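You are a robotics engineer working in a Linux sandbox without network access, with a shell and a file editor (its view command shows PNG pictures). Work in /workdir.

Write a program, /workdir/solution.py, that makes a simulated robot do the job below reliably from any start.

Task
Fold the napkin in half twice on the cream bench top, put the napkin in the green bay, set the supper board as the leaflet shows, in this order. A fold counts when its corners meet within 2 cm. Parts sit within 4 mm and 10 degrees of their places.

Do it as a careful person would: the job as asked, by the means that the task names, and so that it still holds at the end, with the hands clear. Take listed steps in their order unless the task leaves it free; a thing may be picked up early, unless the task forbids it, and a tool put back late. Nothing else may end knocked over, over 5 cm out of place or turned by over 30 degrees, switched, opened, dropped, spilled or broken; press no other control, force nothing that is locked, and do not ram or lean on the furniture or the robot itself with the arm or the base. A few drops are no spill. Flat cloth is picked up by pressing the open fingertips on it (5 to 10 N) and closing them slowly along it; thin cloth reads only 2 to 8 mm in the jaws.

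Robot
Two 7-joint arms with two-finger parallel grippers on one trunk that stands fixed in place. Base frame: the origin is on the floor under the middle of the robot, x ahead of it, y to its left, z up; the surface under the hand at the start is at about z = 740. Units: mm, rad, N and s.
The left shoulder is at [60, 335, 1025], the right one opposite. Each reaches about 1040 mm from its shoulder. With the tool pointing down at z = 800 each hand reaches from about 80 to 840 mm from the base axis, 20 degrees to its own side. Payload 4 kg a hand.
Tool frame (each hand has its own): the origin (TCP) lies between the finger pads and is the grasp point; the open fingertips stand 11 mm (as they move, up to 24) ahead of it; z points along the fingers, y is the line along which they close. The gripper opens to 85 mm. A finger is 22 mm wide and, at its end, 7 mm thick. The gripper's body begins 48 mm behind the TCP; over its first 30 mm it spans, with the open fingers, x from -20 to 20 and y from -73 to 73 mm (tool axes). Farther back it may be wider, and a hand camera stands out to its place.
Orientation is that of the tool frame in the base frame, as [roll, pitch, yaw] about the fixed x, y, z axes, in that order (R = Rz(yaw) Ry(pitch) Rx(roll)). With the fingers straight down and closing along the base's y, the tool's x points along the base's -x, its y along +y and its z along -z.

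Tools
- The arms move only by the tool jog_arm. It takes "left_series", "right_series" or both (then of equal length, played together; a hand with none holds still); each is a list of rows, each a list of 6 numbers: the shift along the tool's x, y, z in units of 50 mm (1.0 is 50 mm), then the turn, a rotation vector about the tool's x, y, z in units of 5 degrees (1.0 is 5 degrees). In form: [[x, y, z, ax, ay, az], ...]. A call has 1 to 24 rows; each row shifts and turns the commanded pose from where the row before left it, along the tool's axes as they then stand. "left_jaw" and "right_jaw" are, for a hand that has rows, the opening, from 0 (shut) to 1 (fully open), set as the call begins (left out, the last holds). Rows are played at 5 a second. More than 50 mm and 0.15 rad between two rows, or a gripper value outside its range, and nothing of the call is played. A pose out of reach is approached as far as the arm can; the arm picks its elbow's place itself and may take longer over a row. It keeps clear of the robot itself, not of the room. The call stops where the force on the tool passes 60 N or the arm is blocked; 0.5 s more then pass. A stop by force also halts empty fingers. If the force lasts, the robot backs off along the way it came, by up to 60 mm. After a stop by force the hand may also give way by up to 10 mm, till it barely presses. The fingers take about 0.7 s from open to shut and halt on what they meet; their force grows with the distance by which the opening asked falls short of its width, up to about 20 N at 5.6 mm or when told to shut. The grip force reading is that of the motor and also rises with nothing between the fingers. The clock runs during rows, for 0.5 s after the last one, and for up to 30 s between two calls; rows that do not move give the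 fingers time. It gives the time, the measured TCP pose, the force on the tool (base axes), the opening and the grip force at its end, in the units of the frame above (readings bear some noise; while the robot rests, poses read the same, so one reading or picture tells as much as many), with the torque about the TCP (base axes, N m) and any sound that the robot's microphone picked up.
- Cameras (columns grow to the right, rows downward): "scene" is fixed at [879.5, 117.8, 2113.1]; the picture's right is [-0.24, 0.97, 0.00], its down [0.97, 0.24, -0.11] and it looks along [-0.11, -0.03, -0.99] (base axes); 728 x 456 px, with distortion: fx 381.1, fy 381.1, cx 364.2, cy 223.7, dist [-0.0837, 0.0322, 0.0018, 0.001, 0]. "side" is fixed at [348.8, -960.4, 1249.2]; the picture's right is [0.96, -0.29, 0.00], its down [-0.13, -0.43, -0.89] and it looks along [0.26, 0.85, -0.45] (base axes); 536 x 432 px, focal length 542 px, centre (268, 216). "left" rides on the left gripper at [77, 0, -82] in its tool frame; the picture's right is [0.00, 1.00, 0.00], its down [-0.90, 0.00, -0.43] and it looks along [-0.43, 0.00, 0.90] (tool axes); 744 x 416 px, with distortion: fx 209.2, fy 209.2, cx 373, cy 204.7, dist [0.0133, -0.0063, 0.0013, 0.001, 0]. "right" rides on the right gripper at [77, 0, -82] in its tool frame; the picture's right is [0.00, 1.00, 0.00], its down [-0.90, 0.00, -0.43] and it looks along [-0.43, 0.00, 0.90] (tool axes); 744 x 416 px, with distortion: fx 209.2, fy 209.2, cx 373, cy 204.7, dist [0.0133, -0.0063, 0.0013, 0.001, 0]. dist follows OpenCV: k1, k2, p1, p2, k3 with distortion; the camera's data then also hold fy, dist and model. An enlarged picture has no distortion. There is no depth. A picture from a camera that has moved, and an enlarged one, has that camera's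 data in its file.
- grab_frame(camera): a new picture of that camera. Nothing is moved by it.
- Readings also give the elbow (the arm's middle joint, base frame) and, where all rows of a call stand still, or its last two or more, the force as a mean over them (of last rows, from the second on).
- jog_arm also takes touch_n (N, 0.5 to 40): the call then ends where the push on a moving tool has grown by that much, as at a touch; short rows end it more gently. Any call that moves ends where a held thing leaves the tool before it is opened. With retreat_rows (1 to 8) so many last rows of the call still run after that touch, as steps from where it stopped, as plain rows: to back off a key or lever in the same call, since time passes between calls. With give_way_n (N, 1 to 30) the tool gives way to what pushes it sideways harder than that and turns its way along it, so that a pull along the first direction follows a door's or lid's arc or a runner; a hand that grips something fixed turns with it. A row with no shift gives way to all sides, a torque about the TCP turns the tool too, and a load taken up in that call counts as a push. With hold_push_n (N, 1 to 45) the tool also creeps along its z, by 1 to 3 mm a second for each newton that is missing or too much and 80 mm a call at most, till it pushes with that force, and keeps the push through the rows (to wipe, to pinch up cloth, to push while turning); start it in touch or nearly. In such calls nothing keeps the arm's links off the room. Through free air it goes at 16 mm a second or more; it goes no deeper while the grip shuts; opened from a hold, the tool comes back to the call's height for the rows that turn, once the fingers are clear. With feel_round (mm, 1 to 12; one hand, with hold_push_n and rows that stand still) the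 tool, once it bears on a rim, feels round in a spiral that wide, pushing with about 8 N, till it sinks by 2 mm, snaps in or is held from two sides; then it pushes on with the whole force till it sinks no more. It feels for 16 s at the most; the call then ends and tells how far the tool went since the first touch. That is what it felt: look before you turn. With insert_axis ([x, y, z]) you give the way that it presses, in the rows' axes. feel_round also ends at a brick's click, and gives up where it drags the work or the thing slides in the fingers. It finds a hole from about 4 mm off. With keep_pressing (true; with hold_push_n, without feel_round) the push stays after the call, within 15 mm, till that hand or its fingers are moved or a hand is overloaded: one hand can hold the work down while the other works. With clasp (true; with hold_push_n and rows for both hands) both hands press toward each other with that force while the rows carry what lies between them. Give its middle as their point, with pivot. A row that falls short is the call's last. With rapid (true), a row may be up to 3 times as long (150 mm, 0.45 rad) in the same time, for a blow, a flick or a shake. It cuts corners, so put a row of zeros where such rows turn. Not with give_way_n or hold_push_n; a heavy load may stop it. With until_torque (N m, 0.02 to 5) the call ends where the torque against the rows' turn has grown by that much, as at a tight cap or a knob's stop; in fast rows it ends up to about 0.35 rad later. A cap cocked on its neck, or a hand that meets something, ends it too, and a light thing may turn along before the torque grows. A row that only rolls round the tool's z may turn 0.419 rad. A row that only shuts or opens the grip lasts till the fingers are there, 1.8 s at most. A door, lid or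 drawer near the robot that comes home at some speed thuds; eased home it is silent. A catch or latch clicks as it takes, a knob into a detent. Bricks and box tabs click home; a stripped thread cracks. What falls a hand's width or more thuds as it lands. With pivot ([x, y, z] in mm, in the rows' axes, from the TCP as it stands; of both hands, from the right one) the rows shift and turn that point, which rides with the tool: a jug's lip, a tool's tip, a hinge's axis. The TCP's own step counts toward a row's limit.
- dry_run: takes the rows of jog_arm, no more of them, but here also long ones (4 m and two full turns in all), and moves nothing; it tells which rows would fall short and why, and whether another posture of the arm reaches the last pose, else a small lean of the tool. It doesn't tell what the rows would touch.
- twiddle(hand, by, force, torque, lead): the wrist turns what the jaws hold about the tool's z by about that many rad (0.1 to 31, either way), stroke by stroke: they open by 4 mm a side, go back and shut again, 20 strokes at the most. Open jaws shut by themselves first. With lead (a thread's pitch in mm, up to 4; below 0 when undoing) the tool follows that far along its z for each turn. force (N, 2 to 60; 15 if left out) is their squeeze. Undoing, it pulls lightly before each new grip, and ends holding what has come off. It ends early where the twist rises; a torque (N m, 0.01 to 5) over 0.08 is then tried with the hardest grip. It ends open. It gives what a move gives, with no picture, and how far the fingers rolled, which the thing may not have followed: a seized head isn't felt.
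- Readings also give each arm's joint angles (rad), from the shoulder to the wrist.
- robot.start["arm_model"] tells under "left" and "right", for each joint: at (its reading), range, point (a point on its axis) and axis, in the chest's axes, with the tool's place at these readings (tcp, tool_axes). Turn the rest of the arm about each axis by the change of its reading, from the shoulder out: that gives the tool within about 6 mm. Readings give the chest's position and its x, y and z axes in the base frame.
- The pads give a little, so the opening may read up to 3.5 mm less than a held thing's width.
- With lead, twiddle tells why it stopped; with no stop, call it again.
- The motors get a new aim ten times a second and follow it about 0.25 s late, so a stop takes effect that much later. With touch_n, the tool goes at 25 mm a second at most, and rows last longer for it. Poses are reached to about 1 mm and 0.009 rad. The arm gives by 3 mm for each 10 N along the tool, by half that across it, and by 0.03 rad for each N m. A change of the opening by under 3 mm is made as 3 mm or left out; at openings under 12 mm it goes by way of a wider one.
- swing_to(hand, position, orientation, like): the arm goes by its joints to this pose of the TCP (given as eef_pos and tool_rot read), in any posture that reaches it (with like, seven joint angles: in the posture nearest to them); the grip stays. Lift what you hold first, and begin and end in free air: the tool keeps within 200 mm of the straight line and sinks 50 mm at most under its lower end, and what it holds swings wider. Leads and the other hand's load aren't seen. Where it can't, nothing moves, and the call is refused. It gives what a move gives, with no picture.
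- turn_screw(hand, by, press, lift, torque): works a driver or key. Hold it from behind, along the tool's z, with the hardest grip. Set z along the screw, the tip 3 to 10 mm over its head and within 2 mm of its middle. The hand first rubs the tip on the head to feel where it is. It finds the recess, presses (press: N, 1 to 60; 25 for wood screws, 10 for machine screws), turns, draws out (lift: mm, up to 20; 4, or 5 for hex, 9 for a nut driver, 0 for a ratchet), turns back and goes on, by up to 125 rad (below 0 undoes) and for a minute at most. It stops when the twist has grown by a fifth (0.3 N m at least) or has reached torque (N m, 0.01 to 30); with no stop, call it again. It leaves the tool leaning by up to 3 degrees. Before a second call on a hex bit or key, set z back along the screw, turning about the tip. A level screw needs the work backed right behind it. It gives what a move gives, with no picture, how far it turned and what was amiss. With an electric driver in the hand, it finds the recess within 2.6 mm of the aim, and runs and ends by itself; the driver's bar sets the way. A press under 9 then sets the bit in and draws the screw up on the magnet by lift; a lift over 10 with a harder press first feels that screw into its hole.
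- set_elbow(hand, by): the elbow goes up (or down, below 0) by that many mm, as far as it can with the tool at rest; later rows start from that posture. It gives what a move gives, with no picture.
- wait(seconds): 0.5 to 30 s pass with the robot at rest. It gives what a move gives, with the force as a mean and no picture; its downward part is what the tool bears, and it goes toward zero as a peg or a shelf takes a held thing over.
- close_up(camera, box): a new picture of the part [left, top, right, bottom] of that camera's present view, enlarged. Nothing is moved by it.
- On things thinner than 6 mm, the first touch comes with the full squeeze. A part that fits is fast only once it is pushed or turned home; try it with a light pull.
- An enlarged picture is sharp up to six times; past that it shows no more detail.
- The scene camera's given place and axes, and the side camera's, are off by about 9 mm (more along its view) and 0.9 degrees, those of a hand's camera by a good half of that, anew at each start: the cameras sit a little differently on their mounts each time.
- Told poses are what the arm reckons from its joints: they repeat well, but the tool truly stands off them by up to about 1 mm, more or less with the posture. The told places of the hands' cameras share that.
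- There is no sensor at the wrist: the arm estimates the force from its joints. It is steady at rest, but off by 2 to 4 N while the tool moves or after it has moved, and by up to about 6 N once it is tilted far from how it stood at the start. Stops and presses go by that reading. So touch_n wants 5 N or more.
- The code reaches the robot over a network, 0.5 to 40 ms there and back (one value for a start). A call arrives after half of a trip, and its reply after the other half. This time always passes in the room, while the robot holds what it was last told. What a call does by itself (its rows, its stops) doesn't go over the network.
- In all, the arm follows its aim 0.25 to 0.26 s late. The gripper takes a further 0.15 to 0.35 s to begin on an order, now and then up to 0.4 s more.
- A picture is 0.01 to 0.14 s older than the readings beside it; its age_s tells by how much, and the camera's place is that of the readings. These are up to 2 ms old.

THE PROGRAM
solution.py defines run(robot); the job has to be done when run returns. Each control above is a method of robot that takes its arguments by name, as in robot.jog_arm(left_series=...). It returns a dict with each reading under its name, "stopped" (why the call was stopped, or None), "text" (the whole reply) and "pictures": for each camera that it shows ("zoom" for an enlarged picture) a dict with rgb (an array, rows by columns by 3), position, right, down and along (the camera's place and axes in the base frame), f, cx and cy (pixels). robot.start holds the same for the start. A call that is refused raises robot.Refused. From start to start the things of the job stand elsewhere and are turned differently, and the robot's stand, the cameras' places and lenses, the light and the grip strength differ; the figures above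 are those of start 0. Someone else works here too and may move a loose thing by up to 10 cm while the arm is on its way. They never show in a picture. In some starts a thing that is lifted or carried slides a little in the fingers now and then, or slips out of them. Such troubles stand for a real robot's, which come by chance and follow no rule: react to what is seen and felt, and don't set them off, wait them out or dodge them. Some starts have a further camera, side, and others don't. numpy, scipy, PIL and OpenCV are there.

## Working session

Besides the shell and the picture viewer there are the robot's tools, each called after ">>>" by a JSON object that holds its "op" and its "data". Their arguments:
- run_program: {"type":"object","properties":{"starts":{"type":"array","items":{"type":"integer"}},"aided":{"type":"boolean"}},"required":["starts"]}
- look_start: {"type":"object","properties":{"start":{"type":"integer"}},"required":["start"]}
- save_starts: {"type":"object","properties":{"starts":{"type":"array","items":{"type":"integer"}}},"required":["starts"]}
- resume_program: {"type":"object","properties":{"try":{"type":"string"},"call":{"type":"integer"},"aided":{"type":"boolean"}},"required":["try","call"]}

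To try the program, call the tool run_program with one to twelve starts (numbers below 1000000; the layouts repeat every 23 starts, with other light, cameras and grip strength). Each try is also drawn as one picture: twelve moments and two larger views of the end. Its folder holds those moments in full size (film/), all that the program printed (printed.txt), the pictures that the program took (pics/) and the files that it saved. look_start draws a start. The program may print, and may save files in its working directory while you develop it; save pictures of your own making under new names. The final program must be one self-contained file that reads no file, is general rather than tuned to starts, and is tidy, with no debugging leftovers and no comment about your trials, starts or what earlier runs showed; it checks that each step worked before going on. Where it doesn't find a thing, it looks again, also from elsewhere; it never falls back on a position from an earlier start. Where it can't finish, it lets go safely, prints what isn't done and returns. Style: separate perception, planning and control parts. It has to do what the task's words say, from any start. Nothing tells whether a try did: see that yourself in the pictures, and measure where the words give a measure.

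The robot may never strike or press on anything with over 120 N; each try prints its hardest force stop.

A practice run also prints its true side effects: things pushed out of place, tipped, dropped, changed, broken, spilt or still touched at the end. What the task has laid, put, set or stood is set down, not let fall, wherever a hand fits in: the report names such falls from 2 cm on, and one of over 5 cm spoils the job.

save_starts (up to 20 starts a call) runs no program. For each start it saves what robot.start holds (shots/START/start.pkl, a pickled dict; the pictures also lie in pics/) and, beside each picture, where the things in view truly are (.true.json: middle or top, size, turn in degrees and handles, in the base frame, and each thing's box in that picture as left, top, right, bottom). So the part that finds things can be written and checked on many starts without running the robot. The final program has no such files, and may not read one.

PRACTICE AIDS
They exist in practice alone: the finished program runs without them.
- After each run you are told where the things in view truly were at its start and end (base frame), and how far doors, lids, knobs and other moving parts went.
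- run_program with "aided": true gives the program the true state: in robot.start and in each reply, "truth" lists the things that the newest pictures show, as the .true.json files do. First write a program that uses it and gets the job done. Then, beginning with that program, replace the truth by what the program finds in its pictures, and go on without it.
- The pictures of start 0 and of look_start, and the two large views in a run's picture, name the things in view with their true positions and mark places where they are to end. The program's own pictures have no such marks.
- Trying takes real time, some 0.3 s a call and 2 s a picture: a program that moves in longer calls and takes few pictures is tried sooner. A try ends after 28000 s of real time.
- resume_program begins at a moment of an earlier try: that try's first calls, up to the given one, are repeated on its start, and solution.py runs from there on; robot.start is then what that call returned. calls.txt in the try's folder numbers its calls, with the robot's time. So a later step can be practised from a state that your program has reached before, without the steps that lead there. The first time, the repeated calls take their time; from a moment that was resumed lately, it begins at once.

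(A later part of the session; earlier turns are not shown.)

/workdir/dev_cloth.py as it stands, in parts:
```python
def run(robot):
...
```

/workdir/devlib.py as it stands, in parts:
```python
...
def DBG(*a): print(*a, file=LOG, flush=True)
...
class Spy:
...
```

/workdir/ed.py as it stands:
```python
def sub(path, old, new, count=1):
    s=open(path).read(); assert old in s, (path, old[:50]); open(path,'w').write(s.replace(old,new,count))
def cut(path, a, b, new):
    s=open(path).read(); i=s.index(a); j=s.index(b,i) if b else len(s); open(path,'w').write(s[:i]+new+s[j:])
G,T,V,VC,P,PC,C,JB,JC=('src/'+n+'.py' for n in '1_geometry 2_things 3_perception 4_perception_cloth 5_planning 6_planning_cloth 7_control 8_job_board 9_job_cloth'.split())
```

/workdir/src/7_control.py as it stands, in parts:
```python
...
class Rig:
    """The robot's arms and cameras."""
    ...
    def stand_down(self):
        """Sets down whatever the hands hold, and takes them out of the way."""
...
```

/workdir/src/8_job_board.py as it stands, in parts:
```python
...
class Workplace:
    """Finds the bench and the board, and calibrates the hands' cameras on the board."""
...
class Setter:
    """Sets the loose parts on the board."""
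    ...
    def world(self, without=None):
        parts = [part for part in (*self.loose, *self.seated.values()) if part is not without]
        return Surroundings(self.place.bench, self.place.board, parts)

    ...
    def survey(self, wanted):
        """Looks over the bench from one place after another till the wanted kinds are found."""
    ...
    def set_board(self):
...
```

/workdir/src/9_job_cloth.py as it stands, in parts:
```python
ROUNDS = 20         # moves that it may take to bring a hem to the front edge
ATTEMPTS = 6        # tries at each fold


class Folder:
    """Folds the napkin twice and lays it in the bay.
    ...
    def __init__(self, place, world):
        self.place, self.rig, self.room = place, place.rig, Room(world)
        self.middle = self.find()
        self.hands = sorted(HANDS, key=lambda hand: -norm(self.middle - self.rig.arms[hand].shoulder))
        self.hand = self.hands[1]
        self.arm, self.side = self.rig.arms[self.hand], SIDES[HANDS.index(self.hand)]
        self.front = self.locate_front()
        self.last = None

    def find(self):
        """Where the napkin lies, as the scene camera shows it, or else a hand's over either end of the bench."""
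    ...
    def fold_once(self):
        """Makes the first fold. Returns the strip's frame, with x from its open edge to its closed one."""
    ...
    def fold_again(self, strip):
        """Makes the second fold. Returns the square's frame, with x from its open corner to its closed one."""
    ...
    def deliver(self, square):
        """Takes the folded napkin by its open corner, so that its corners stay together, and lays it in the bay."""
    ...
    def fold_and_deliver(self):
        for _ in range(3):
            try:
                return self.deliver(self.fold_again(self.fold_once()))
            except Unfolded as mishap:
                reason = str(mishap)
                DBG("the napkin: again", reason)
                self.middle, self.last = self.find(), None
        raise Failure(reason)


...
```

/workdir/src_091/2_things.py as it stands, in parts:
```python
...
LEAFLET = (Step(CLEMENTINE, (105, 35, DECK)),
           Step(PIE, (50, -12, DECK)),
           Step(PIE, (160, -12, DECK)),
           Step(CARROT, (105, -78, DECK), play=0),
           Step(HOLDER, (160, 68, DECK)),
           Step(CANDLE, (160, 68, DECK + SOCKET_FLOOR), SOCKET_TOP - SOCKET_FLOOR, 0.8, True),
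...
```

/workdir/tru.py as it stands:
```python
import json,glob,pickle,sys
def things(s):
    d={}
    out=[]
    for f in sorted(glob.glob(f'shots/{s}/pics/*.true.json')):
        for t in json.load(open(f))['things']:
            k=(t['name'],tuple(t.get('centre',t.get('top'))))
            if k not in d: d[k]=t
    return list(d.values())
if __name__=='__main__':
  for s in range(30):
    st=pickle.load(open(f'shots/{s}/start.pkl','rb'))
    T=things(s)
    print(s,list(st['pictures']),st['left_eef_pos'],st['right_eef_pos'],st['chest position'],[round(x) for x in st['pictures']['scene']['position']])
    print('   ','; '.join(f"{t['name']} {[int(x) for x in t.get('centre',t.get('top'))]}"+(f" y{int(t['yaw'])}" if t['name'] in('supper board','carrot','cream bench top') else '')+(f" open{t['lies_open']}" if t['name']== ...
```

```bash
cd /workdir && sed -n 36,72p src/8*.py; cat devlib.py | head -150; cat dev_full.py; cat t37.py | head -60
```

```text
        rig, hand = self.rig, self.near
        for _ in range(3):
            views = [self.overview(hand, board)]
            board = find_board(views[0]) or board
            board, _, _ = fit_board(views, board, rig.mounts[hand], (16, 8))
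            seats = board.out([105, 0, DECK])
            views += [rig.view_from_above(hand, seats, 260, 105, turn, lean)
                      for turn, lean in ((0, 0.25), (1.2, 0.1), (-1.2, 0.1))]
            board, mount, agree = fit_board(views, board, rig.mounts[hand], (12, 8, 4, 3, 2), free_mount=True)
            if agree > 700:
                break
        else:
            raise Failure("the hand's camera could not be calibrated on the board")
        rig.mounts[hand] = mount
        rig.rest(hand)
        views = [self.overview(self.far, board), rig.view_from_above(self.far, board.p, 300, 140, lean=0.3)]
        _, mount, agree = fit_board(views, board, np.zeros(6), (16, 10, 6, 3, 2), False, True)
        if agree > 250:
            rig.mounts[self.far] = mount
        rig.rest(self.far)
        return board

    def locate_bench(self):
        """The bench from the fixed camera, shifted by that camera's error at the board."""
        view = self.rig.look("scene")
        seen = find_board(view) or self.board
        self.rig.tints["scene"] += bench_colour(view, seen) - BENCH_COLOUR
        return find_bench(view, seen).moved(self.board.p - seen.p)

    def follow_board(self, hand, point):
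        """Follows the board, which is loose, in a hand's view round a point on it. Returns whether it showed."""
        view, fits = self.rig.look(hand, point + lathe(((95, 0),), 8)), []
        for reaches in ((3, 2), (12, 6, 3, 2)):
            board, _, agree = fit_board([view], self.board, self.rig.mounts[hand], reaches)
            DBG("  refit", reaches, agree, board.p - self.board.p)
            fits.append((agree, board))
            if agree > 100:
import pickle
LOG = open('log.txt', 'w')
def DBG(*a): print(*a, file=LOG, flush=True)
LIMIT = [1e9]
class Spy:
    def __init__(s, robot):
        s.r = robot; s.start = dict(robot.start); s.Refused = robot.Refused; s.n = 0; Spy.me = s; s.truth = {}
        s.take(s.start)
        if 'scene' not in s.start['pictures'] or s.start.get('time', 0) > 0:
            s.start['pictures'] = {c: s.grab_frame(camera=c)['pictures'][c] for c in ('scene', 'left', 'right', 'side')}
    def take(s, out):
        s.time = out.get('time', getattr(s, 'time', 0))
        if out.get('truth'):
            s.last = out['truth']
            for t in out['truth']: s.truth[t['name']] = t
    def __getattr__(s, name):
        def call(**k):
            try: out = getattr(s.r, name)(**k)
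            except s.Refused as e: DBG('   refused', name, k.get('hand', ''), str(e)[:150]); raise
            s.n += 1; s.take(out)
            if out.get('stopped') and 'as much as was asked' not in out['stopped']: DBG('   STOP', s.n, out['stopped'][11:95])
            if name != 'dry_run':
                odd = {k: v for k, v in out.items() if isinstance(v, str) and k not in ('text', 'stopped') and v and not k.startswith('stopped in')}
                if odd: DBG('   NOTE', s.n, str(odd)[:260])
            if s.time > LIMIT[0]: LIMIT[0] = 1e9; raise Failure('the dev time limit')
            return out
        return call
def TRUE(kind, pose, tool):
    mid = pose.out([0, 0, kind.height / 2 if kind is not CARROT else 9.3]) if kind is not CANDLE else pose.out([0, 0, 26])
    c = [np.array(t['centre'], float) for t in getattr(Spy.me, 'last', []) if t['name'] == kind.name]
    return ('true', tool.R.T @ (min(c, key=lambda p: norm(p - mid)) - mid)) if c else ''
def true_bench():
    t = Spy.me.truth['cream bench top']; return Pose.level(t['top'], np.radians(t['yaw'] + 90))
def true_corners(): return np.array(Spy.me.truth['napkin']['own_corners'], float) if 'napkin' in Spy.me.truth else np.zeros((4, 3))
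SNAP = [0]
def snap(view, centre, yaw, tag='', half=260):
    pts = grid(Pose.level(centre, yaw), half, half, 1.0)[::-1, ::-1]
    im = np.nan_to_num(np.dstack([view.sample(view.rgb[..., k], pts) for k in (2, 1, 0)])).astype(np.uint8).copy()
    if 'napkin' in Spy.me.truth:
        for i, c in enumerate(Pose.level(centre, yaw).into(true_corners())):
            cv2.putText(im, str(i), (int(half - c[1]) + 4 * i - 6, int(half - c[0]) - 4), 0, .45, (255, 0, 0), 1); cv2.circle(im, (int(half - c[1]), int(half - c[0])), 2, (0, 255, 0), -1)
    cv2.putText(im, tag, (4, 18), 0, .6, (0, 0, 0), 2); cv2.imwrite('o%02d.png' % SNAP[0], im); SNAP[0] += 1
np.set_printoptions(precision=1, suppress=True, legacy='1.25')
def SNAPC(view, c, bench, half=330):
    fr = Pose.level(bench.out([-70, 330, 0]), bench.yaw, 2) if bench.into(c.middle)[1] > 60 else Pose.level(c.middle, bench.yaw, 2)
    pts = grid(fr, half, half, 1.5)[::-1, ::-1]
    im = np.nan_to_num(np.dstack([view.sample(view.rgb[..., k], pts) for k in (2, 1, 0)])).astype(np.uint8).copy()
    f = lambda P: tuple(int(x) for x in ((half - fr.into(P)[:2]) / 1.5)[::-1])
    tips = c.tips(); s = ''
    for t in tips:
        cv2.line(im, f(t.p), f(t.p + 20 * toward(t.outward)), (0, 255, 255), 2); cv2.putText(im, '%d' % (100 * t.lattice), f(t.p + 30 * toward(t.outward)), 0, .6, (0, 0, 0), 2)
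    if 'napkin' in Spy.me.truth:
        C = true_corners()
        for i, q in enumerate(C): cv2.circle(im, f(q), 3, (0, 255, 0), -1); cv2.putText(im, str(i), f(q), 0, .6, (255, 0, 0), 2)
        s = ' '.join('%d,%d,%d' % tuple(q) for q in bench.into(C)) + ' ' + ' '.join(f'{i}{j}:{norm(C[i] - C[j]):.0f}' for i in range(4) for j in range(i) if norm(C[i] - C[j]) < 80)
    cv2.imwrite('o%02d.png' % SNAP[0], im); SNAP[0] += 1
    fr, hf = c.box()
    return 'o%02d t%d n%d %.2f %s box %.0f %.0f | %s' % (SNAP[0] - 1, Spy.me.time, Spy.me.n, c.share, '' if c.whole else 'CUT', *(2 * hf), s)
def GAPS(C): return ' '.join(f'{i}{j}:{norm(C[i] - C[j]):.0f}' for i in range(4) for j in range(i) if norm(C[i] - C[j]) < 80)
def PEEK(rig, hand, bench):
    if 'napkin' not in Spy.me.truth: return ''
    v = rig.look(hand); cv2.imwrite('s%02d.png' % NS[0], v.rgb[::2, ::2, ::-1].astype(np.uint8)); NS[0] += 1
    C = true_corners(); return 's%02d z ' % (NS[0] - 1) + ' '.join('%d' % (q[2] - TOP) for q in C) + ' ' + GAPS(C)
NS = [0]
def SIDEV(rig, point, half=130, tag='', cam='side'):
    if cam not in rig.lenses: cam = 'scene'
    v = rig.look(cam, point + np.array([(sx * half, sy * half, sz * half * 0.6) for sx in (-1, 1) for sy in (-1, 1) for sz in (-1, 1)]) * 0.62)
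    if 'napkin' not in Spy.me.truth: return ''
    im = v.rgb[..., ::-1].astype(np.uint8).copy(); C = true_corners()
    for i, q in enumerate(v.project(C)): cv2.putText(im, str(i), tuple(int(x) for x in q), 0, .5, (255, 0, 0), 2)
    cv2.putText(im, tag, (60, 18), 0, .6, (0, 0, 0), 2); cv2.imwrite('s%02d.png' % NS[0], im); NS[0] += 1
    return 's%02d %s z ' % (NS[0] - 1, tag) + ' '.join('%d' % (q[2] - TOP) for q in C) + ' ' + GAPS(C)
class FakePlace:
    def __init__(s, rig):
        s.rig = rig; rig.look('scene'); s.bench = true_bench()
        s.board = Pose.level(s.bench.out([-110, -170, 0]), s.bench.yaw - np.pi / 2)
def quick(robot):
    rig = Rig(Spy(robot)); key = round(float(rig.lenses['left'].f), 1), round(float(rig.lenses['scene'].f), 1)
    if key in CAL:
        place = FakePlace(rig)
        for c in rig.mounts: rig.mounts[c], rig.tints[c] = (np.array(x) for x in CAL[key][c])
    else:
        place = Workplace(rig); DBG('CAL[%r] = %r' % (key, {c: (rig.mounts[c].round(4).tolist(), rig.tints[c].round(3).tolist()) for c in rig.mounts}))
    f = Folder.__new__(Folder); f.place, f.rig = place, rig; f.middle = above(true_corners().mean(0))
    if norm(true_corners() - true_corners().mean(0)) < 400: f.middle = above(Spy.me.truth['napkin']['centre'])
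    f.hands = sorted(HANDS, key=lambda hand: -norm(f.middle - rig.arms[hand].shoulder))
    f.arms = [rig.arms[h] for h in f.hands]; f.hand, f.arm = f.hands[1], f.arms[1]; f.last = None; f.pair = [rig.arms[h] for h in HANDS]
    f.room = Room(Surroundings(place.bench, place.board, []))
    return rig, f
CAL = {}
CAL[(209.2, 381.1)] = {'scene': ([0.0, 0.0, 0.0, 0.0, 0.0, 0.0], [-0.046, -0.002]), 'left': ([3.3044, -3.0781, 1.4102, 1.0903, -0.341, 0.9611], [-0.028, 0.013]), 'right': ([3.2907, 4.0438, 1.1519, 1.1622, -1.0307, 0.5878], [-0.032, 0.01]), 'side': ([0.0, 0.0, 0.0, 0.0, 0.0, 0.0], [0.0, 0.0])}
def TIPV(rig, hand, tag='', half=50):
    v = rig.look(hand, rig.pose(hand).out(np.array([(x, y, 22) for x in (-10, 45) for y in (-half, half)])))
    im = v.rgb[..., ::-1].astype(np.uint8).copy(); C = true_corners()
    cv2.putText(im, tag, (90, 30), 0, 1, (0, 0, 0), 2); cv2.imwrite('s%02d.png' % NS[0], im); NS[0] += 1
    return 's%02d %s z ' % (NS[0] - 1, tag) + ' '.join('%d' % (q[2] - TOP) for q in C) + ' ' + GAPS(C)
def LOCAL(frame): return str(frame.into(true_corners()).round().astype(int).tolist()).replace(' ', '') if 'napkin' in Spy.me.truth else ''
NG = [0]
def SNAPG(view, c, frame):
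    pts = grid(frame, 170, 170, 1.0)[::-1, ::-1]
    im = np.nan_to_num(np.dstack([view.sample(view.rgb[..., k], pts) for k in (2, 1, 0)])).astype(np.uint8).copy()
    for q in frame.into(c.outline)[::4]: cv2.circle(im, (int(170 - q[1]), int(170 - q[0])), 0, (0, 255, 255), -1)
    if 'napkin' in Spy.me.truth:
        for i, q in enumerate(frame.into(true_corners())): cv2.circle(im, (int(170 - q[1]), int(170 - q[0])), 2, (0, 255, 0), -1)
    cv2.imwrite('g%02d.png' % NG[0], im); NG[0] += 1
    return 'g%02d n%d' % (NG[0] - 1, Spy.me.n)

def FRONT(front):
    if 'cream bench top' not in Spy.me.truth: return ''
    E = true_bench().along(-350); return E.into(front.p), round(np.degrees(wrap(front.yaw - E.yaw)), 2)
plain_run = run
def run(robot):
    LIMIT[0] = 1500
    plain_run(Spy(robot)); DBG('END', Spy.me.n, Spy.me.time)
# mock run of the face-grasp Folder: kinematic robot, ideal cloth.  t37.py start
import sys,re,os,glob,json,pickle,time
os.chdir('/workdir'); src=open('solution.py').read().replace("open('log.txt', 'w')","sys.stdout")
exec(compile(src,'solution.py','exec'))
from tru import things
def SNAPC(*a): return ''
def PEEK(*a): return ''
SIDEV=TIPV=SNAPG=LOCAL=FRONT=PEEK
true_corners=lambda: np.zeros((4,3))
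class Bot:
    Refused=KeyError
    def __init__(s,st): s.start=st; s.r={k:v for k,v in st.items() if k!='pictures'}; s.r['stopped']=None
    def jog_arm(s,**k):
        r=s.r=dict(s.r)
        for h in HANDS:
            if h+'_series' not in k: continue
            P=Pose(np.array(r[h+'_eef_pos'],float),Rotation.from_euler('xyz',r[h+'_tool_rot']).as_matrix())
            for row in k[h+'_series']:
                assert norm(row[:3])<=1.001 and norm(row[3:])*np.radians(5)<=.1501,row
                Q=P@Pose(np.array(row[:3])*50,rot(np.radians(5)*np.array(row[3:])))
                if k.get('touch_n') and Q.out([0,0,22])[2]<TOP+3: break
                P=Q; st=ARMS[h].stretch(P)
                if st>735 or st<250: print('   !! stretch',h,round(st),FR.into(P.p))
            r[h+'_eef_pos']=P.p.tolist(); r[h+'_tool_rot']=Rotation.from_matrix(P.R).as_euler('xyz').tolist()
            if h+'_jaw' in k: r[h+'_width']=max(2.1,85*k[h+'_jaw'])
        return r
    def dry_run(s,**k):
        assert all(len(v)<=24 for v in k.values()); print('dry',[(len(v),round(sum(50*norm(r[:3]) for r in v)),round(sum(np.radians(5)*norm(r[3:]) for r in v),1)) for v in k.values()]); return {'text':'ok'}
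    def swing_to(s,hand,position,orientation,like):
        r=s.r=dict(s.r); r[hand+'_eef_pos']=position; r[hand+'_tool_rot']=orientation; r[hand+'_joint angles']=like; return r
class Fake:
    red,yellow='r','y'
    def sample(s,im,pts):
        l=S['fr'].into(pts)[...,:2]; h=np.array(S['h']); ins=(np.abs(l)<h).all(-1); line=(np.abs(wrap(h-np.abs(l)-HEM,CELL))<2.5).any(-1)&(np.abs(l)<h-8).all(-1)|((np.abs(wrap(h-np.abs(l)-HEM,CELL))<2.5)&(np.abs(l)<h-8)).any(-1)&(np.abs(l)<h-5).all(-1)
        line=((np.abs(wrap(h-np.abs(l)-HEM,CELL))<2.5)&(np.abs(l)<h-8)).any(-1)&(np.abs(l)<h-4).all(-1)
        return np.where(ins&~line,1.,.05).astype(np.float32) if im=='r' else np.where(ins,0.,.2).astype(np.float32)
s=int(sys.argv[1]); T=things(s); g=lambda n:[t for t in T if t['name']==n]
st=pickle.load(open(f'shots/{s}/start.pkl','rb'))
b=g('cream bench top')[0]; bench=Pose.level(b['top'],np.radians(b['yaw']+90)); FR=bench.along(-350)
bd=g('green bay')[0]; board=Pose.level(bd['top'],np.radians(bd['yaw'])); board=board.moved(board.R@[100,0,0])
parts=[Part(k,Pose.level(t['centre'],np.radians(t.get('yaw',0)))) for k in {s.kind for s in LEAFLET} for t in g(k.name)]
class Place: pass
place=Place(); place.bench,place.board=bench,board; place.rig=Rig(Spy(Bot(st))); ARMS=place.rig.arms
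S={'fr':FR.along(300,380).turned(float(sys.argv[2]) if len(sys.argv)>2 else .3),'h':[157,157]}
place.rig.look=lambda *a,**k: Fake()
place.rig.view_past_fingers=lambda hand,point,distance: (place.rig.travel(hand, ARMS[hand].vantage(place.rig.cameras[hand], point, distance, lean=0.15, aim=0.3)),Fake())[1]
class Mock(Folder):
    def find(s): return S['fr'].p
    def locate_front(s): return FR.along(0,FR.into(s.middle)[1])
    def slide(s,ways,*a):
        super().slide(ways,*a); w=list(ways.values())
        if len(w)==2: A,B=(Hem.between(w[0][k].p,w[1][k].p).frame for k in (0,-1))
        else: A,B=w[0][0],w[0][-1]
        q=B@A.inverse()@S['fr']; S['fr']=Pose.level(q.p,q.yaw)
    def lower_hem(s,e):
        S['fr']=e.frame.along(150); S['h']=[150,e.half]; return super().lower_hem(e)
    def double(s,hem,allowed):
        r=super().double(hem,allowed); S['fr']=r[0].frame.along(75); S['h']=[75.2,154 if hem.whole else 75.2]; return r
    def settle_in_bay(s,hand):
        S['fr']=Pose.level(board.out(BAY_MIDDLE),board.yaw).along(25); super().settle_in_bay(hand)
```

```bash
cd /workdir && cp -r src src_092 && cat > p1.py <<'EOF'
from ed import *
cut(JC, 'def run(robot):', None, '') if False else None
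s = open(JC).read()
i = s.index('def run(robot):')
s = s[:i] + '''def run(robot):
    rig, folder, setter = Rig(robot), None, None
    try:
        place = Workplace(rig)
        DBG('CAL[%r] = %r' % ((round(float(rig.lenses['left'].f), 1), round(float(rig.lenses['scene'].f), 1)), {c: (rig.mounts[c].round(4).tolist(), rig.tints[c].round(3).tolist()) for c in rig.mounts}))
        setter = Setter(place)
        setter.survey([step.kind for step in LEAFLET])
        folder = Folder(place, setter.world())
        folder.fold_and_deliver()
        DBG("DONE", Spy.me.n, Spy.me.time)
        setter.set_board()
    except (Failure, robot.Refused) as failure:
        left = [*NAPKIN_STEPS[folder.done if folder else 0:],
                *(f"the {step.kind.name}" for step in LEAFLET if not setter or step not in setter.seated)]
        print(f"Stopped, as {failure}. Not done: {', '.join(left)}.")
        DBG("the job failed:", failure)
    with suppress(robot.Refused):
        rig.stand_down()
'''
open(JC, 'w').write(s)
sub(JC, '''ATTEMPTS = 6        # tries at each fold
''', '''ATTEMPTS = 6        # tries at each fold
NAPKIN_STEPS = ("the first fold", "the second fold", "the napkin in the bay")
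''')
sub(JC, '''        self.last = None

    def find''', '''        self.last = None    # the latest pull on the crumpled napkin
        self.done = 0       # how many of the napkin's steps are done

    def find''')
sub(JC, '''            try:
                return self.deliver(self.fold_again(self.fold_once()))
            except Unfolded as mishap:
                reason = str(mishap)
                DBG("the napkin: again", reason)
                self.middle, self.last = self.find(), None
''', '''            try:
                strip = self.fold_once()
                self.done = 1
                square = self.fold_again(strip)
                self.done = 2
                self.deliver(square)
                self.done = 3
                return
            except Unfolded as mishap:
                reason = str(mishap)
                DBG("the napkin: again", reason)
                self.done, self.last = 0, None
                self.middle = self.find()
''')
EOF
python3 p1.py && sh mk.sh dev_cloth.py && python3 t37.py 1 2>&1 | tail -30; cat dev_cloth.py; cat mk.sh final.py
```

```text
   twisted right [0.84, 0.8, -0.4, 1.8, 1.2, 1.0, 0.0] [-1.05, 0.8, -0.4, 1.8, 0.34, 1.0, 0.0]
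   twisted left [-2.5, 0.8, -0.4, 1.8, 1.2, 1.0, 0.0] [-1.05, 0.8, -0.4, 1.8, 0.34, 1.0, 0.0]

FOLD2 87 [1. 2.] 
  delivery [('l', 0.98, -1, -0.6, 0.25, -42, -45), ('l', 1.27, 1, -0.7, 0.25, -122, -45), ('l', 1.63, -1, -0.1, 0.25, 78, 45), ('l', 1.93, 1, -0.1, 0.25, 78, 45), ('l', 2.24, -1, -0.1, 0.25, 78, -135)]
dry [(15, 1584, 1.7)]
   dry ok
   twisted left [-2.74, 0.8, -0.4, 1.8, 1.39, 1.0, 0.0] [-1.05, 0.8, -0.4, 1.8, 0.34, 1.0, 0.0]
  slide {'left': [[109, -208], [73, -42]]}
dry [(11, 272, 0.8)]
   dry ok
   press 0.0 [(array([ 0., -0.,  2.]), [0.0, 0.0, 0.0], 0)]

  diamond 99 0 0 0 
   over left [-2.74, 0.8, -0.4, 1.8, 1.39, 1.0, 0.0]
   shut [(2.1, array([ 0., -0.,  0.]), [0.0, 0.0, 0.0])]  
   over bay 2.1 0 [-2.74, 0.8, -0.4, 1.8, 1.39, 1.0, 0.0]  
   at (0, 22, 0.9) [(0, 2.1)]
   bedded  
   at (-45, 130, 0.9) [(0, 20.0)]
   twisted left [-2.74, 0.8, -0.4, 1.8, 1.39, 1.0, 0.0] [-1.05, 0.8, -0.4, 1.8, 0.34, 1.0, 0.0]

  in bay 120 [24.5 -0.5] 0 2 2 
  slide {'left': [[240, -475], [240, -450]]}
dry [(6, 85, 0.0)]
   dry ok
   press 0.0 [(array([  0.,   0., -10.]), [0.0, 0.0, 0.0], 0)]

  in bay 128 [0.5 1. ] 0 -21 2 
mock done 4
def run(robot):
    rig = Rig(Spy(robot)); LIMIT[0] = 560
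    try:
        place = Workplace(rig)
        DBG('CAL[%r] = %r' % ((round(float(rig.lenses['left'].f), 1), round(float(rig.lenses['scene'].f), 1)), {c: (rig.mounts[c].round(4).tolist(), rig.tints[c].round(3).tolist()) for c in rig.mounts}))
        setter = Setter(place); setter.survey([step.kind for step in LEAFLET])
        folder = Folder(place, setter.world())
        folder.fold_and_deliver(); DBG('DONE', Spy.me.n)
    except Failure as e:
        print(e); DBG(e)
cat src/[1-9]*.py devlib.py "$@" > solution.py; python3 -m py_compile solution.py
# builds the tidy solution.py
import glob,ast,builtins,re
text=''.join(open(f).read() for f in sorted(glob.glob('src/[1-9]*.py')))
text='\n'.join(l for l in text.split('\n') if not l.strip().startswith('DBG(')).rstrip('\n')+'\n'
tree=ast.parse(text)
stores={n.id for n in ast.walk(tree) if isinstance(n,ast.Name) and not isinstance(n.ctx,ast.Load)}
stores|={n.name for n in ast.walk(tree) if isinstance(n,(ast.FunctionDef,ast.ClassDef))}|{n.arg for n in ast.walk(tree) if isinstance(n,ast.arg)}
stores|={(a.asname or a.name) for n in ast.walk(tree) if isinstance(n,(ast.Import,ast.ImportFrom)) for a in n.names}|{n.name for n in ast.walk(tree) if isinstance(n,ast.ExceptHandler)}
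loads={n.id for n in ast.walk(tree) if isinstance(n,ast.Name) and isinstance(n.ctx,ast.Load)}
attrs={n.attr for n in ast.walk(tree) if isinstance(n,ast.Attribute) and isinstance(n.ctx,ast.Load)}
print('undefined',loads-stores-set(dir(builtins)))
print('unused',{s for s in stores-loads-attrs if s and not s.startswith('_')}-{'run'})
for f in ast.walk(tree):
    if isinstance(f,ast.FunctionDef):
        st={n.id for n in ast.walk(f) if isinstance(n,ast.Name) and isinstance(n.ctx,ast.Store)}|{a.arg for a in f.args.args}
        ld={n.id for n in ast.walk(f) if isinstance(n,ast.Name) and isinstance(n.ctx,ast.Load)}
        if st-ld-{'_','self'}: print('  unused in',f.name,st-ld-{'_','self'})
print('lines',text.count('\n'),'longest',max(map(len,text.split('\n'))))
open('solution.py','w').write(text)
```

```bash
cd /workdir && python3 final.py && sh mk.sh dev_full.py
```

```text
undefined set()
unused set()
lines 2519 longest 138
```

>>> {"op": "run_program", "data": {"starts": [47,56,71,72,73,75,76,77,82,84,86,89], "aided": true}}

```text
start 47: the program ran to its end; ended at 764 s after 585 calls; force stops 0; side effects: none; picture: runs/093_start47/film.png
truly, at the start (base frame, mm): napkin middle [280.0, 704.0, 754.0], its own corners [[283.0, 758.0, 741.0], [367.0, 730.0, 750.0], [384.0, 621.0, 742.0], [143.0, 700.0, 741.0]], 36% lying open; cream bench top top [573.0, 615.0, 740.0], turned -45.0 degrees; green bay top [545.0, 488.0, 752.0], turned -45.0 degrees; milk bottle middle [797.0, 117.0, 786.0], turned 117.0 degrees; candle holder middle [438.0, 373.0, 757.0], turned 46.0 degrees; clementine middle [485.0, 300.0, 760.0], turned -23.0 degrees; mince pie middle [543.0, 239.0, 751.0], turned -53.0 degrees; mince pie middle [587.0, 159.0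, 751.0], turned 54.0 degrees; candle middle [658.0, 185.0, 766.0], turned 51.0 degrees; candle ring middle [358.0, 395.0, 744.0], turned 169.0 degrees; carrot middle [764.0, 202.0, 749.0], turned 40.0 degrees; supper board middle [615.0, 417.0, 753.0], turned -45.0 degrees; candle rest middle [668.0, 117.0, 748.0], turned -45.0 degrees
truly, at the end (base frame, mm): napkin middle [537.0, 492.0, 756.0], its own corners [[427.0, 488.0, 755.0], [437.0, 481.0, 758.0], [433.0, 489.0, 753.0], [428.0, 489.0, 754.0]], 26% lying open; cream bench top top [573.0, 615.0, 740.0], turned -45.0 degrees; green bay top [545.0, 488.0, 752.0], turned -45.0 degrees; milk bottle middle [699.0, 430.0, 798.0], turned 143.0 degrees; candle holder middle [777.0, 351.0, 769.0], turned 44.0 degrees; clementine middle [714.0, 367.0, 772.0], turned -15.0 degrees; mince pie middle [642.0, 373.0, 763.0], turned -45.0 degrees; mince pie middle [719.0, 296.0, 763.0], turned 25.0 degrees; candle middle [776.0, 351.0, 796.0], turned 65.0 degrees; candle ring middle [776.0, 351.0, 790.0], turned 134.0 degrees; carrot middle [633.0, 287.0, 762.0], turned -45.0 degrees

start 56: the program ran to its end; ended at 844 s after 581 calls; force stops 0; side effects: none; picture: runs/093_start56/film.png
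truly, at the start (base frame, mm): napkin middle [674.0, 239.0, 755.0], its own corners [[711.0, 274.0, 741.0], [757.0, 208.0, 752.0], [683.0, 139.0, 741.0], [564.0, 319.0, 741.0]], 35% lying open; cream bench top top [840.0, 30.0, 740.0], turned -90.0 degrees; green bay top [762.0, -252.0, 752.0], turned 93.0 degrees; milk bottle middle [644.0, -483.0, 786.0], turned -134.0 degrees; candle holder middle [562.0, -15.0, 757.0], turned -120.0 degrees; clementine middle [575.0, -113.0, 760.0], turned -84.0 degrees; mince pie middle [586.0, -213.0, 751.0], turned -72.0 degrees; mince pie middle [574.0, -307.0, 751.0], turned -66.0 degrees; candle middle [839.0, -455.0, 766.0], turned 6.0 degrees; candle ring middle [534.0, 66.0, 744.0], turned 114.0 degrees; carrot middle [667.0, -416.0, 749.0], turned -1.0 degrees; candle rest middle [555.0, -390.0, 748.0], turned -90.0 degrees; supper board middle [756.0, -152.0, 753.0], turned 93.0 degrees
truly, at the end (base frame, mm): napkin middle [749.0, -245.0, 754.0], its own corners [[666.0, -178.0, 754.0], [668.0, -179.0, 758.0], [667.0, -176.0, 753.0], [668.0, -177.0, 754.0]], 26% lying open; cream bench top top [840.0, 30.0, 740.0], turned -90.0 degrees; green bay top [757.0, -253.0, 752.0], turned 94.0 degrees; milk bottle middle [678.0, -109.0, 798.0], turned -99.0 degrees; candle holder middle [668.0, 1.0, 769.0], turned -115.0 degrees; clementine middle [706.0, -52.0, 772.0], turned -87.0 degrees; mince pie middle [758.0, -103.0, 763.0], turned -123.0 degrees; mince pie middle [750.0, 7.0, 763.0], turned -50.0 degrees; candle middle [669.0, 1.0, 796.0], turned 39.0 degrees; candle ring middle [669.0, 0.0, 790.0], turned 96.0 degrees; carrot middle [822.0, -43.0, 762.0], turned 95.0 degrees

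start 71: the program ran to its end; ended at 780 s after 584 calls; force stops 0; side effects: none; picture: runs/093_start71/film.png
truly, at the start (base frame, mm): napkin middle [653.0, 288.0, 755.0], its own corners [[676.0, 315.0, 741.0], [737.0, 261.0, 741.0], [672.0, 187.0, 741.0], [540.0, 365.0, 741.0]], 32% lying open; cream bench top top [840.0, 30.0, 740.0], turned -90.0 degrees; green bay top [730.0, -40.0, 752.0], turned -90.0 degrees; milk bottle middle [766.0, -468.0, 786.0], turned -176.0 degrees; candle holder middle [545.0, -58.0, 757.0], turned -55.0 degrees; clementine middle [576.0, 104.0, 760.0], turned 109.0 degrees; mince pie middle [565.0, -148.0, 751.0], turned -52.0 degrees; mince pie middle [569.0, -241.0, 751.0], turned -81.0 degrees; candle middle [594.0, -491.0, 766.0], turned 140.0 degrees; candle ring middle [688.0, 112.0, 744.0], turned -69.0 degrees; carrot middle [694.0, -386.0, 749.0], turned -1.0 degrees; candle rest middle [555.0, -390.0, 748.0], turned -90.0 degrees; supper board middle [730.0, -140.0, 753.0], turned -90.0 degrees
truly, at the end (base frame, mm): napkin middle [724.0, -47.0, 754.0], its own corners [[650.0, -126.0, 757.0], [651.0, -120.0, 757.0], [648.0, -124.0, 753.0], [646.0, -124.0, 755.0]], 26% lying open; cream bench top top [840.0, 30.0, 740.0], turned -90.0 degrees; green bay top [730.0, -40.0, 752.0], turned -90.0 degrees; milk bottle middle [797.0, -189.0, 798.0], turned -152.0 degrees; candle holder middle [797.0, -300.0, 769.0], turned -98.0 degrees; clementine middle [765.0, -245.0, 772.0], turned 72.0 degrees; mince pie middle [717.0, -190.0, 763.0], turned -19.0 degrees; mince pie middle [719.0, -300.0, 763.0], turned -90.0 degrees; candle middle [796.0, -300.0, 796.0], turned 162.0 degrees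; candle ring middle [796.0, -301.0, 790.0], turned -91.0 degrees; carrot middle [652.0, -245.0, 761.0], turned -90.0 degrees

start 72: the program ran to its end; ended at 884 s after 567 calls; force stops 0; side effects: none; picture: runs/093_start72/film.png
truly, at the start (base frame, mm): napkin middle [642.0, 238.0, 754.0], its own corners [[662.0, 276.0, 741.0], [729.0, 235.0, 741.0], [664.0, 151.0, 741.0], [513.0, 302.0, 741.0]], 36% lying open; cream bench top top [840.0, -20.0, 740.0], turned -90.0 degrees; green bay top [730.0, -90.0, 752.0], turned -90.0 degrees; milk bottle middle [767.0, -539.0, 786.0], turned 11.0 degrees; candle holder middle [565.0, 82.0, 757.0], turned 68.0 degrees; clementine middle [542.0, -185.0, 760.0], turned -102.0 degrees; mince pie middle [561.0, -258.0, 751.0], turned -92.0 degrees; mince pie middle [555.0, -371.0, 751.0], turned -87.0 degrees; candle middle [657.0, -518.0, 766.0], turned 120.0 degrees; candle ring middle [580.0, -13.0, 744.0], turned -16.0 degrees; carrot middle [715.0, -464.0, 749.0], turned 7.0 degrees; candle rest middle [555.0, -440.0, 748.0], turned -90.0 degrees; supper board middle [730.0, -190.0, 753.0], turned -90.0 degrees
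truly, at the end (base frame, mm): napkin middle [725.0, -80.0, 755.0], its own corners [[650.0, -7.0, 756.0], [645.0, -7.0, 755.0], [647.0, -9.0, 754.0], [646.0, -8.0, 753.0]], 26% lying open; cream bench top top [840.0, -20.0, 740.0], turned -90.0 degrees; green bay top [730.0, -90.0, 752.0], turned -90.0 degrees; milk bottle middle [797.0, -240.0, 798.0], turned 34.0 degrees; candle holder middle [797.0, -351.0, 769.0], turned 14.0 degrees; clementine middle [765.0, -295.0, 772.0], turned -149.0 degrees; mince pie middle [717.0, -351.0, 763.0], turned -91.0 degrees; mince pie middle [718.0, -240.0, 763.0], turned -90.0 degrees; candle middle [796.0, -351.0, 796.0], turned 136.0 degrees; candle ring middle [796.0, -351.0, 790.0], turned -31.0 degrees; carrot middle [652.0, -295.0, 761.0], turned -90.0 degrees; candle rest middle [555.0, -440.0, 748.0], turned -90.0 degrees

start 73: the program ran to its end; ended at 772 s after 582 calls; force stops 0; side effects: none; picture: runs/093_start73/film.png
truly, at the start (base frame, mm): napkin middle [659.0, 286.0, 753.0], its own corners [[683.0, 293.0, 741.0], [741.0, 230.0, 741.0], [621.0, 135.0, 741.0], [571.0, 405.0, 741.0]], 40% lying open; cream bench top top [840.0, -20.0, 740.0], turned -90.0 degrees; green bay top [730.0, -90.0, 752.0], turned -90.0 degrees; milk bottle middle [618.0, -532.0, 786.0], turned -59.0 degrees; candle holder middle [546.0, -121.0, 757.0], turned -148.0 degrees; clementine middle [573.0, -230.0, 760.0], turned -22.0 degrees; mince pie middle [575.0, 68.0, 751.0], turned -61.0 degrees; mince pie middle [839.0, -514.0, 751.0], turned -5.0 degrees; candle middle [512.0, -244.0, 766.0], turned -45.0 degrees; candle ring middle [676.0, 72.0, 744.0], turned -100.0 degrees; carrot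 middle [679.0, -455.0, 749.0], turned -15.0 degrees; candle rest middle [555.0, -440.0, 748.0], turned -90.0 degrees; supper board middle [730.0, -190.0, 753.0], turned -90.0 degrees
truly, at the end (base frame, mm): napkin middle [724.0, -82.0, 756.0], its own corners [[644.0, -9.0, 755.0], [648.0, -13.0, 760.0], [644.0, -15.0, 753.0], [642.0, -7.0, 754.0]], 26% lying open; cream bench top top [840.0, -20.0, 740.0], turned -90.0 degrees; green bay top [730.0, -90.0, 752.0], turned -90.0 degrees; milk bottle middle [798.0, -239.0, 798.0], turned -40.0 degrees; candle holder middle [797.0, -350.0, 769.0], turned -177.0 degrees; clementine middle [765.0, -295.0, 772.0], turned -22.0 degrees; mince pie middle [718.0, -240.0, 763.0], turned -162.0 degrees; mince pie middle [718.0, -351.0, 763.0], turned 52.0 degrees; candle middle [797.0, -350.0, 796.0], turned -100.0 degrees; candle ring middle [796.0, -350.0, 790.0], turned -148.0 degrees; carrot middle [652.0, -295.0, 761.0], turned -90.0 degrees; candle rest middle [555.0, -440.0, 748.0], turned -90.0 degrees

start 75: the program ran to its end; ended at 751 s after 514 calls; force stops 0; side effects: none; picture: runs/093_start75/film.png
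truly, at the start (base frame, mm): napkin middle [654.0, 384.0, 755.0], its own corners [[666.0, 423.0, 741.0], [736.0, 400.0, 748.0], [720.0, 277.0, 742.0], [533.0, 435.0, 741.0]], 34% lying open; cream bench top top [840.0, 130.0, 740.0], turned -90.0 degrees; green bay top [730.0, 60.0, 752.0], turned -90.0 degrees; milk bottle middle [773.0, -344.0, 786.0], turned 29.0 degrees; candle holder middle [575.0, 221.0, 757.0], turned -179.0 degrees; clementine middle [559.0, -67.0, 760.0], turned -16.0 degrees; mince pie middle [558.0, -204.0, 751.0], turned 167.0 degrees; mince pie middle [630.0, -401.0, 751.0], turned -57.0 degrees; candle middle [594.0, -136.0, 766.0], turned -63.0 degrees; candle ring middle [549.0, 19.0, 744.0], turned 142.0 degrees; carrot middle [648.0, -315.0, 749.0], turned -11.0 degrees; candle rest middle [555.0, -290.0, 748.0], turned -90.0 degrees; supper board middle [730.0, -40.0, 753.0], turned -90.0 degrees
truly, at the end (base frame, mm): napkin middle [724.0, 68.0, 754.0], its own corners [[644.0, 139.0, 757.0], [647.0, 137.0, 758.0], [645.0, 143.0, 753.0], [645.0, 145.0, 754.0]], 27% lying open; cream bench top top [840.0, 130.0, 740.0], turned -90.0 degrees; green bay top [730.0, 60.0, 752.0], turned -90.0 degrees; milk bottle middle [798.0, -90.0, 798.0], turned 46.0 degrees; candle holder middle [798.0, -201.0, 769.0], turned 115.0 degrees; clementine middle [765.0, -145.0, 772.0], turned -23.0 degrees; mince pie middle [718.0, -200.0, 763.0], turned -162.0 degrees; mince pie middle [718.0, -90.0, 763.0], turned 56.0 degrees; candle middle [798.0, -201.0, 796.0], turned -70.0 degrees; candle ring middle [798.0, -202.0, 790.0], turned 90.0 degrees; carrot middle [652.0, -145.0, 761.0], turned -90.0 degrees

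start 76: the program ran to its end; ended at 714 s after 494 calls; force stops 0; side effects: none; picture: runs/093_start76/film.png
truly, at the start (base frame, mm): napkin middle [649.0, 192.0, 755.0], its own corners [[659.0, 237.0, 741.0], [735.0, 202.0, 746.0], [721.0, 75.0, 745.0], [511.0, 228.0, 741.0]], 37% lying open; cream bench top top [840.0, -70.0, 740.0], turned -90.0 degrees; green bay top [730.0, -140.0, 752.0], turned -90.0 degrees; milk bottle middle [568.0, -401.0, 786.0], turned -45.0 degrees; candle holder middle [524.0, -99.0, 757.0], turned -80.0 degrees; clementine middle [558.0, -193.0, 760.0], turned 37.0 degrees; mince pie middle [568.0, -293.0, 751.0], turned -105.0 degrees; mince pie middle [590.0, -588.0, 751.0], turned 111.0 degrees; candle middle [855.0, -500.0, 766.0], turned 33.0 degrees; candle ring middle [570.0, -35.0, 744.0], turned -85.0 degrees; carrot middle [712.0, -516.0, 749.0], turned -10.0 degrees; candle rest middle [555.0, -490.0, 748.0], turned -90.0 degrees; supper board middle [730.0, -240.0, 753.0], turned -90.0 degrees
truly, at the end (base frame, mm): napkin middle [722.0, -145.0, 754.0], its own corners [[652.0, -226.0, 757.0], [651.0, -223.0, 757.0], [650.0, -222.0, 753.0], [649.0, -222.0, 753.0]], 26% lying open; cream bench top top [840.0, -70.0, 740.0], turned -90.0 degrees; green bay top [730.0, -140.0, 752.0], turned -90.0 degrees; milk bottle middle [798.0, -291.0, 798.0], turned -33.0 degrees; candle holder middle [798.0, -400.0, 769.0], turned -123.0 degrees; clementine middle [765.0, -345.0, 772.0], turned 18.0 degrees; mince pie middle [718.0, -400.0, 763.0], turned -89.0 degrees; mince pie middle [717.0, -290.0, 763.0], turned 54.0 degrees; candle middle [797.0, -400.0, 796.0], turned 39.0 degrees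; candle ring middle [797.0, -400.0, 790.0], turned -152.0 degrees; carrot middle [652.0, -345.0, 761.0], turned -90.0 degrees; candle rest middle [555.0, -490.0, 748.0], turned -90.0 degrees

start 77: the program ran to its end; ended at 708 s after 496 calls; force stops 0; side effects: none; picture: runs/093_start77/film.png
truly, at the start (base frame, mm): napkin middle [660.0, 403.0, 755.0], its own corners [[689.0, 443.0, 741.0], [745.0, 377.0, 743.0], [669.0, 308.0, 741.0], [543.0, 480.0, 741.0]], 37% lying open; cream bench top top [840.0, 130.0, 740.0], turned -90.0 degrees; green bay top [730.0, 60.0, 752.0], turned -90.0 degrees; milk bottle middle [545.0, -205.0, 786.0], turned 152.0 degrees; candle holder middle [557.0, 162.0, 757.0], turned -35.0 degrees; clementine middle [516.0, -15.0, 760.0], turned 139.0 degrees; mince pie middle [545.0, -128.0, 751.0], turned -96.0 degrees; mince pie middle [637.0, -373.0, 751.0], turned 87.0 degrees; candle middle [595.0, 33.0, 766.0], turned 41.0 degrees; candle ring middle [528.0, 69.0, 744.0], turned 59.0 degrees; carrot middle [674.0, -282.0, 749.0], turned -3.0 degrees; candle rest middle [555.0, -290.0, 748.0], turned -90.0 degrees; supper board middle [730.0, -40.0, 753.0], turned -90.0 degrees
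truly, at the end (base frame, mm): napkin middle [725.0, 67.0, 757.0], its own corners [[646.0, 141.0, 755.0], [653.0, 138.0, 760.0], [642.0, 132.0, 753.0], [645.0, 144.0, 754.0]], 26% lying open; cream bench top top [840.0, 130.0, 740.0], turned -90.0 degrees; green bay top [730.0, 60.0, 752.0], turned -90.0 degrees; milk bottle middle [798.0, -90.0, 798.0], turned 152.0 degrees; candle holder middle [798.0, -200.0, 769.0], turned -94.0 degrees; clementine middle [765.0, -145.0, 772.0], turned 121.0 degrees; mince pie middle [718.0, -90.0, 763.0], turned -89.0 degrees; mince pie middle [718.0, -200.0, 763.0], turned 124.0 degrees; candle middle [798.0, -200.0, 796.0], turned 36.0 degrees; candle ring middle [798.0, -200.0, 790.0], turned 27.0 degrees; carrot middle [652.0, -145.0, 761.0], turned -90.0 degrees

start 82: the program ran to its end; ended at 784 s after 542 calls; force stops 0; side effects: none; picture: runs/093_start82/film.png
truly, at the start (base frame, mm): napkin middle [662.0, 179.0, 755.0], its own corners [[688.0, 211.0, 741.0], [744.0, 184.0, 755.0], [686.0, 71.0, 741.0], [555.0, 270.0, 741.0]], 36% lying open; cream bench top top [840.0, -20.0, 740.0], turned -90.0 degrees; green bay top [730.0, -90.0, 752.0], turned -90.0 degrees; milk bottle middle [762.0, -494.0, 786.0], turned 173.0 degrees; candle holder middle [526.0, -106.0, 757.0], turned 55.0 degrees; clementine middle [568.0, -190.0, 760.0], turned 46.0 degrees; mince pie middle [555.0, -358.0, 751.0], turned 1.0 degrees; mince pie middle [650.0, -544.0, 751.0], turned 27.0 degrees; candle middle [574.0, -266.0, 766.0], turned 143.0 degrees; candle ring middle [516.0, 31.0, 744.0], turned 169.0 degrees; carrot middle [649.0, -446.0, 749.0], turned -3.0 degrees; candle rest middle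 [555.0, -440.0, 748.0], turned -90.0 degrees; supper board middle [730.0, -190.0, 753.0], turned -90.0 degrees
truly, at the end (base frame, mm): napkin middle [725.0, -83.0, 755.0], its own corners [[646.0, -7.0, 753.0], [652.0, -8.0, 755.0], [654.0, -10.0, 756.0], [643.0, -10.0, 753.0]], 27% lying open; cream bench top top [840.0, -20.0, 740.0], turned -90.0 degrees; green bay top [730.0, -90.0, 752.0], turned -90.0 degrees; milk bottle middle [797.0, -241.0, 798.0], turned -166.0 degrees; candle holder middle [798.0, -350.0, 769.0], turned 13.0 degrees; clementine middle [765.0, -295.0, 772.0], turned 15.0 degrees; mince pie middle [718.0, -350.0, 763.0], turned -18.0 degrees; mince pie middle [718.0, -241.0, 763.0], turned -18.0 degrees; candle middle [798.0, -351.0, 796.0], turned 135.0 degrees; candle ring middle [798.0, -351.0, 790.0], turned 147.0 degrees; carrot middle [651.0, -296.0, 761.0], turned -90.0 degrees; candle rest middle [555.0, -440.0, 748.0], turned -90.0 degrees

start 84: the program ran to its end; ended at 839 s after 595 calls; force stops 0; side effects: none; picture: runs/093_start84/film.png
truly, at the start (base frame, mm): napkin middle [678.0, 380.0, 755.0], its own corners [[689.0, 426.0, 741.0], [766.0, 390.0, 741.0], [739.0, 265.0, 741.0], [550.0, 437.0, 741.0]], 35% lying open; cream bench top top [840.0, 130.0, 740.0], turned -90.0 degrees; green bay top [739.0, -119.0, 752.0], turned 85.0 degrees; milk bottle middle [865.0, -383.0, 786.0], turned -39.0 degrees; candle holder middle [581.0, 87.0, 757.0], turned -80.0 degrees; clementine middle [540.0, -89.0, 760.0], turned -168.0 degrees; mince pie middle [696.0, -371.0, 751.0], turned 137.0 degrees; mince pie middle [575.0, -176.0, 751.0], turned -79.0 degrees; candle middle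 [511.0, -29.0, 766.0], turned -147.0 degrees; candle ring middle [562.0, 232.0, 744.0], turned -71.0 degrees; carrot middle [727.0, -264.0, 749.0], turned 0.0 degrees; candle rest middle [555.0, -290.0, 748.0], turned -90.0 degrees; supper board middle [748.0, -19.0, 753.0], turned 85.0 degrees
truly, at the end (base frame, mm): napkin middle [728.0, -111.0, 755.0], its own corners [[656.0, -33.0, 757.0], [659.0, -36.0, 757.0], [657.0, -32.0, 753.0], [657.0, -27.0, 755.0]], 26% lying open; cream bench top top [840.0, 130.0, 740.0], turned -90.0 degrees; green bay top [735.0, -119.0, 752.0], turned 86.0 degrees; milk bottle middle [865.0, -383.0, 786.0], turned -39.0 degrees; candle holder middle [581.0, 87.0, 757.0], turned -80.0 degrees; clementine middle [715.0, 87.0, 772.0], turned -148.0 degrees; mince pie middle [758.0, 29.0, 763.0], turned -127.0 degrees; mince pie middle [765.0, 139.0, 763.0], turned -58.0 degrees; candle middle [511.0, -29.0, 766.0], turned -147.0 degrees; candle ring middle [562.0, 232.0, 744.0], turned -71.0 degrees; carrot middle [726.0, -272.0, 750.0], turned 5.0 degrees
Stopped, as the carrot could not be set in its place. Not done: the carrot, the candle holder, the candle, the candle ring, the milk bottle.

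start 86: the program ran to its end; ended at 773 s after 533 calls; force stops 0; side effects: none; picture: runs/093_start86/film.png
truly, at the start (base frame, mm): napkin middle [644.0, 260.0, 755.0], its own corners [[670.0, 288.0, 741.0], [725.0, 228.0, 747.0], [664.0, 151.0, 741.0], [547.0, 359.0, 741.0]], 33% lying open; cream bench top top [840.0, -20.0, 740.0], turned -90.0 degrees; green bay top [730.0, -90.0, 752.0], turned -90.0 degrees; milk bottle middle [884.0, -475.0, 786.0], turned -41.0 degrees; candle holder middle [565.0, -53.0, 757.0], turned -102.0 degrees; clementine middle [572.0, 39.0, 760.0], turned -131.0 degrees; mince pie middle [616.0, -540.0, 751.0], turned 102.0 degrees; mince pie middle [782.0, -507.0, 751.0], turned 149.0 degrees; candle middle [552.0, -322.0, 766.0], turned -117.0 degrees; candle ring middle [542.0, -196.0, 744.0], turned -119.0 degrees; carrot middle [662.0, -458.0, 749.0], turned 9.0 degrees; candle rest middle [555.0, -440.0, 748.0], turned -90.0 degrees; supper board middle [730.0, -190.0, 753.0], turned -90.0 degrees
truly, at the end (base frame, mm): napkin middle [722.0, -98.0, 754.0], its own corners [[651.0, -178.0, 754.0], [652.0, -175.0, 756.0], [647.0, -174.0, 753.0], [647.0, -173.0, 753.0]], 26% lying open; cream bench top top [840.0, -20.0, 740.0], turned -90.0 degrees; green bay top [730.0, -90.0, 752.0], turned -90.0 degrees; milk bottle middle [798.0, -241.0, 798.0], turned -36.0 degrees; candle holder middle [797.0, -350.0, 769.0], turned -146.0 degrees; clementine middle [765.0, -295.0, 772.0], turned -162.0 degrees; mince pie middle [718.0, -351.0, 763.0], turned 126.0 degrees; mince pie middle [717.0, -240.0, 763.0], turned 126.0 degrees; candle middle [797.0, -350.0, 796.0], turned -118.0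 degrees; candle ring middle [796.0, -350.0, 790.0], turned -149.0 degrees; carrot middle [652.0, -295.0, 761.0], turned -90.0 degrees; candle rest middle [555.0, -440.0, 748.0], turned -90.0 degrees

start 89: the program ran to its end; ended at 715 s after 509 calls; force stops 0; side effects: none; picture: runs/093_start89/film.png
truly, at the start (base frame, mm): napkin middle [271.0, 755.0, 755.0], its own corners [[268.0, 787.0, 741.0], [343.0, 790.0, 741.0], [352.0, 726.0, 741.0], [134.0, 715.0, 741.0]], 34% lying open; cream bench top top [538.0, 650.0, 740.0], turned -45.0 degrees; green bay top [509.0, 523.0, 752.0], turned -45.0 degrees; milk bottle middle [853.0, 280.0, 786.0], turned -74.0 degrees; candle holder middle [394.0, 418.0, 757.0], turned -51.0 degrees; clementine middle [457.0, 303.0, 760.0], turned -57.0 degrees; mince pie middle [801.0, 138.0, 751.0], turned -145.0 degrees; mince pie middle [539.0, 239.0, 751.0], turned -28.0 degrees; candle middle [716.0, 117.0, 766.0], turned 134.0 degrees; candle ring middle [382.0, 347.0, 744.0], turned -43.0 degrees; carrot middle [766.0, 202.0, 749.0], turned 48.0 degrees; supper board middle [580.0, 452.0, 753.0], turned -45.0 degrees; candle rest middle [633.0, 152.0, 748.0], turned -45.0 degrees; leaflet middle [850.0, 572.0, 873.0], turned -46.0 degrees
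truly, at the end (base frame, mm): napkin middle [500.0, 528.0, 755.0], its own corners [[390.0, 521.0, 756.0], [394.0, 520.0, 757.0], [393.0, 527.0, 753.0], [393.0, 528.0, 754.0]], 26% lying open; cream bench top top [538.0, 650.0, 740.0], turned -45.0 degrees; green bay top [509.0, 523.0, 752.0], turned -45.0 degrees; milk bottle middle [663.0, 465.0, 798.0], turned -53.0 degrees; candle holder middle [742.0, 387.0, 769.0], turned -62.0 degrees; clementine middle [679.0, 403.0, 772.0], turned -42.0 degrees; mince pie middle [606.0, 408.0, 763.0], turned -117.0 degrees; mince pie middle [685.0, 331.0, 763.0], turned -46.0 degrees; candle middle [741.0, 386.0, 796.0], turned 156.0 degrees; candle ring middle [741.0, 386.0, 790.0], turned -44.0 degrees; carrot middle [600.0, 322.0, 762.0], turned -45.0 degrees
```

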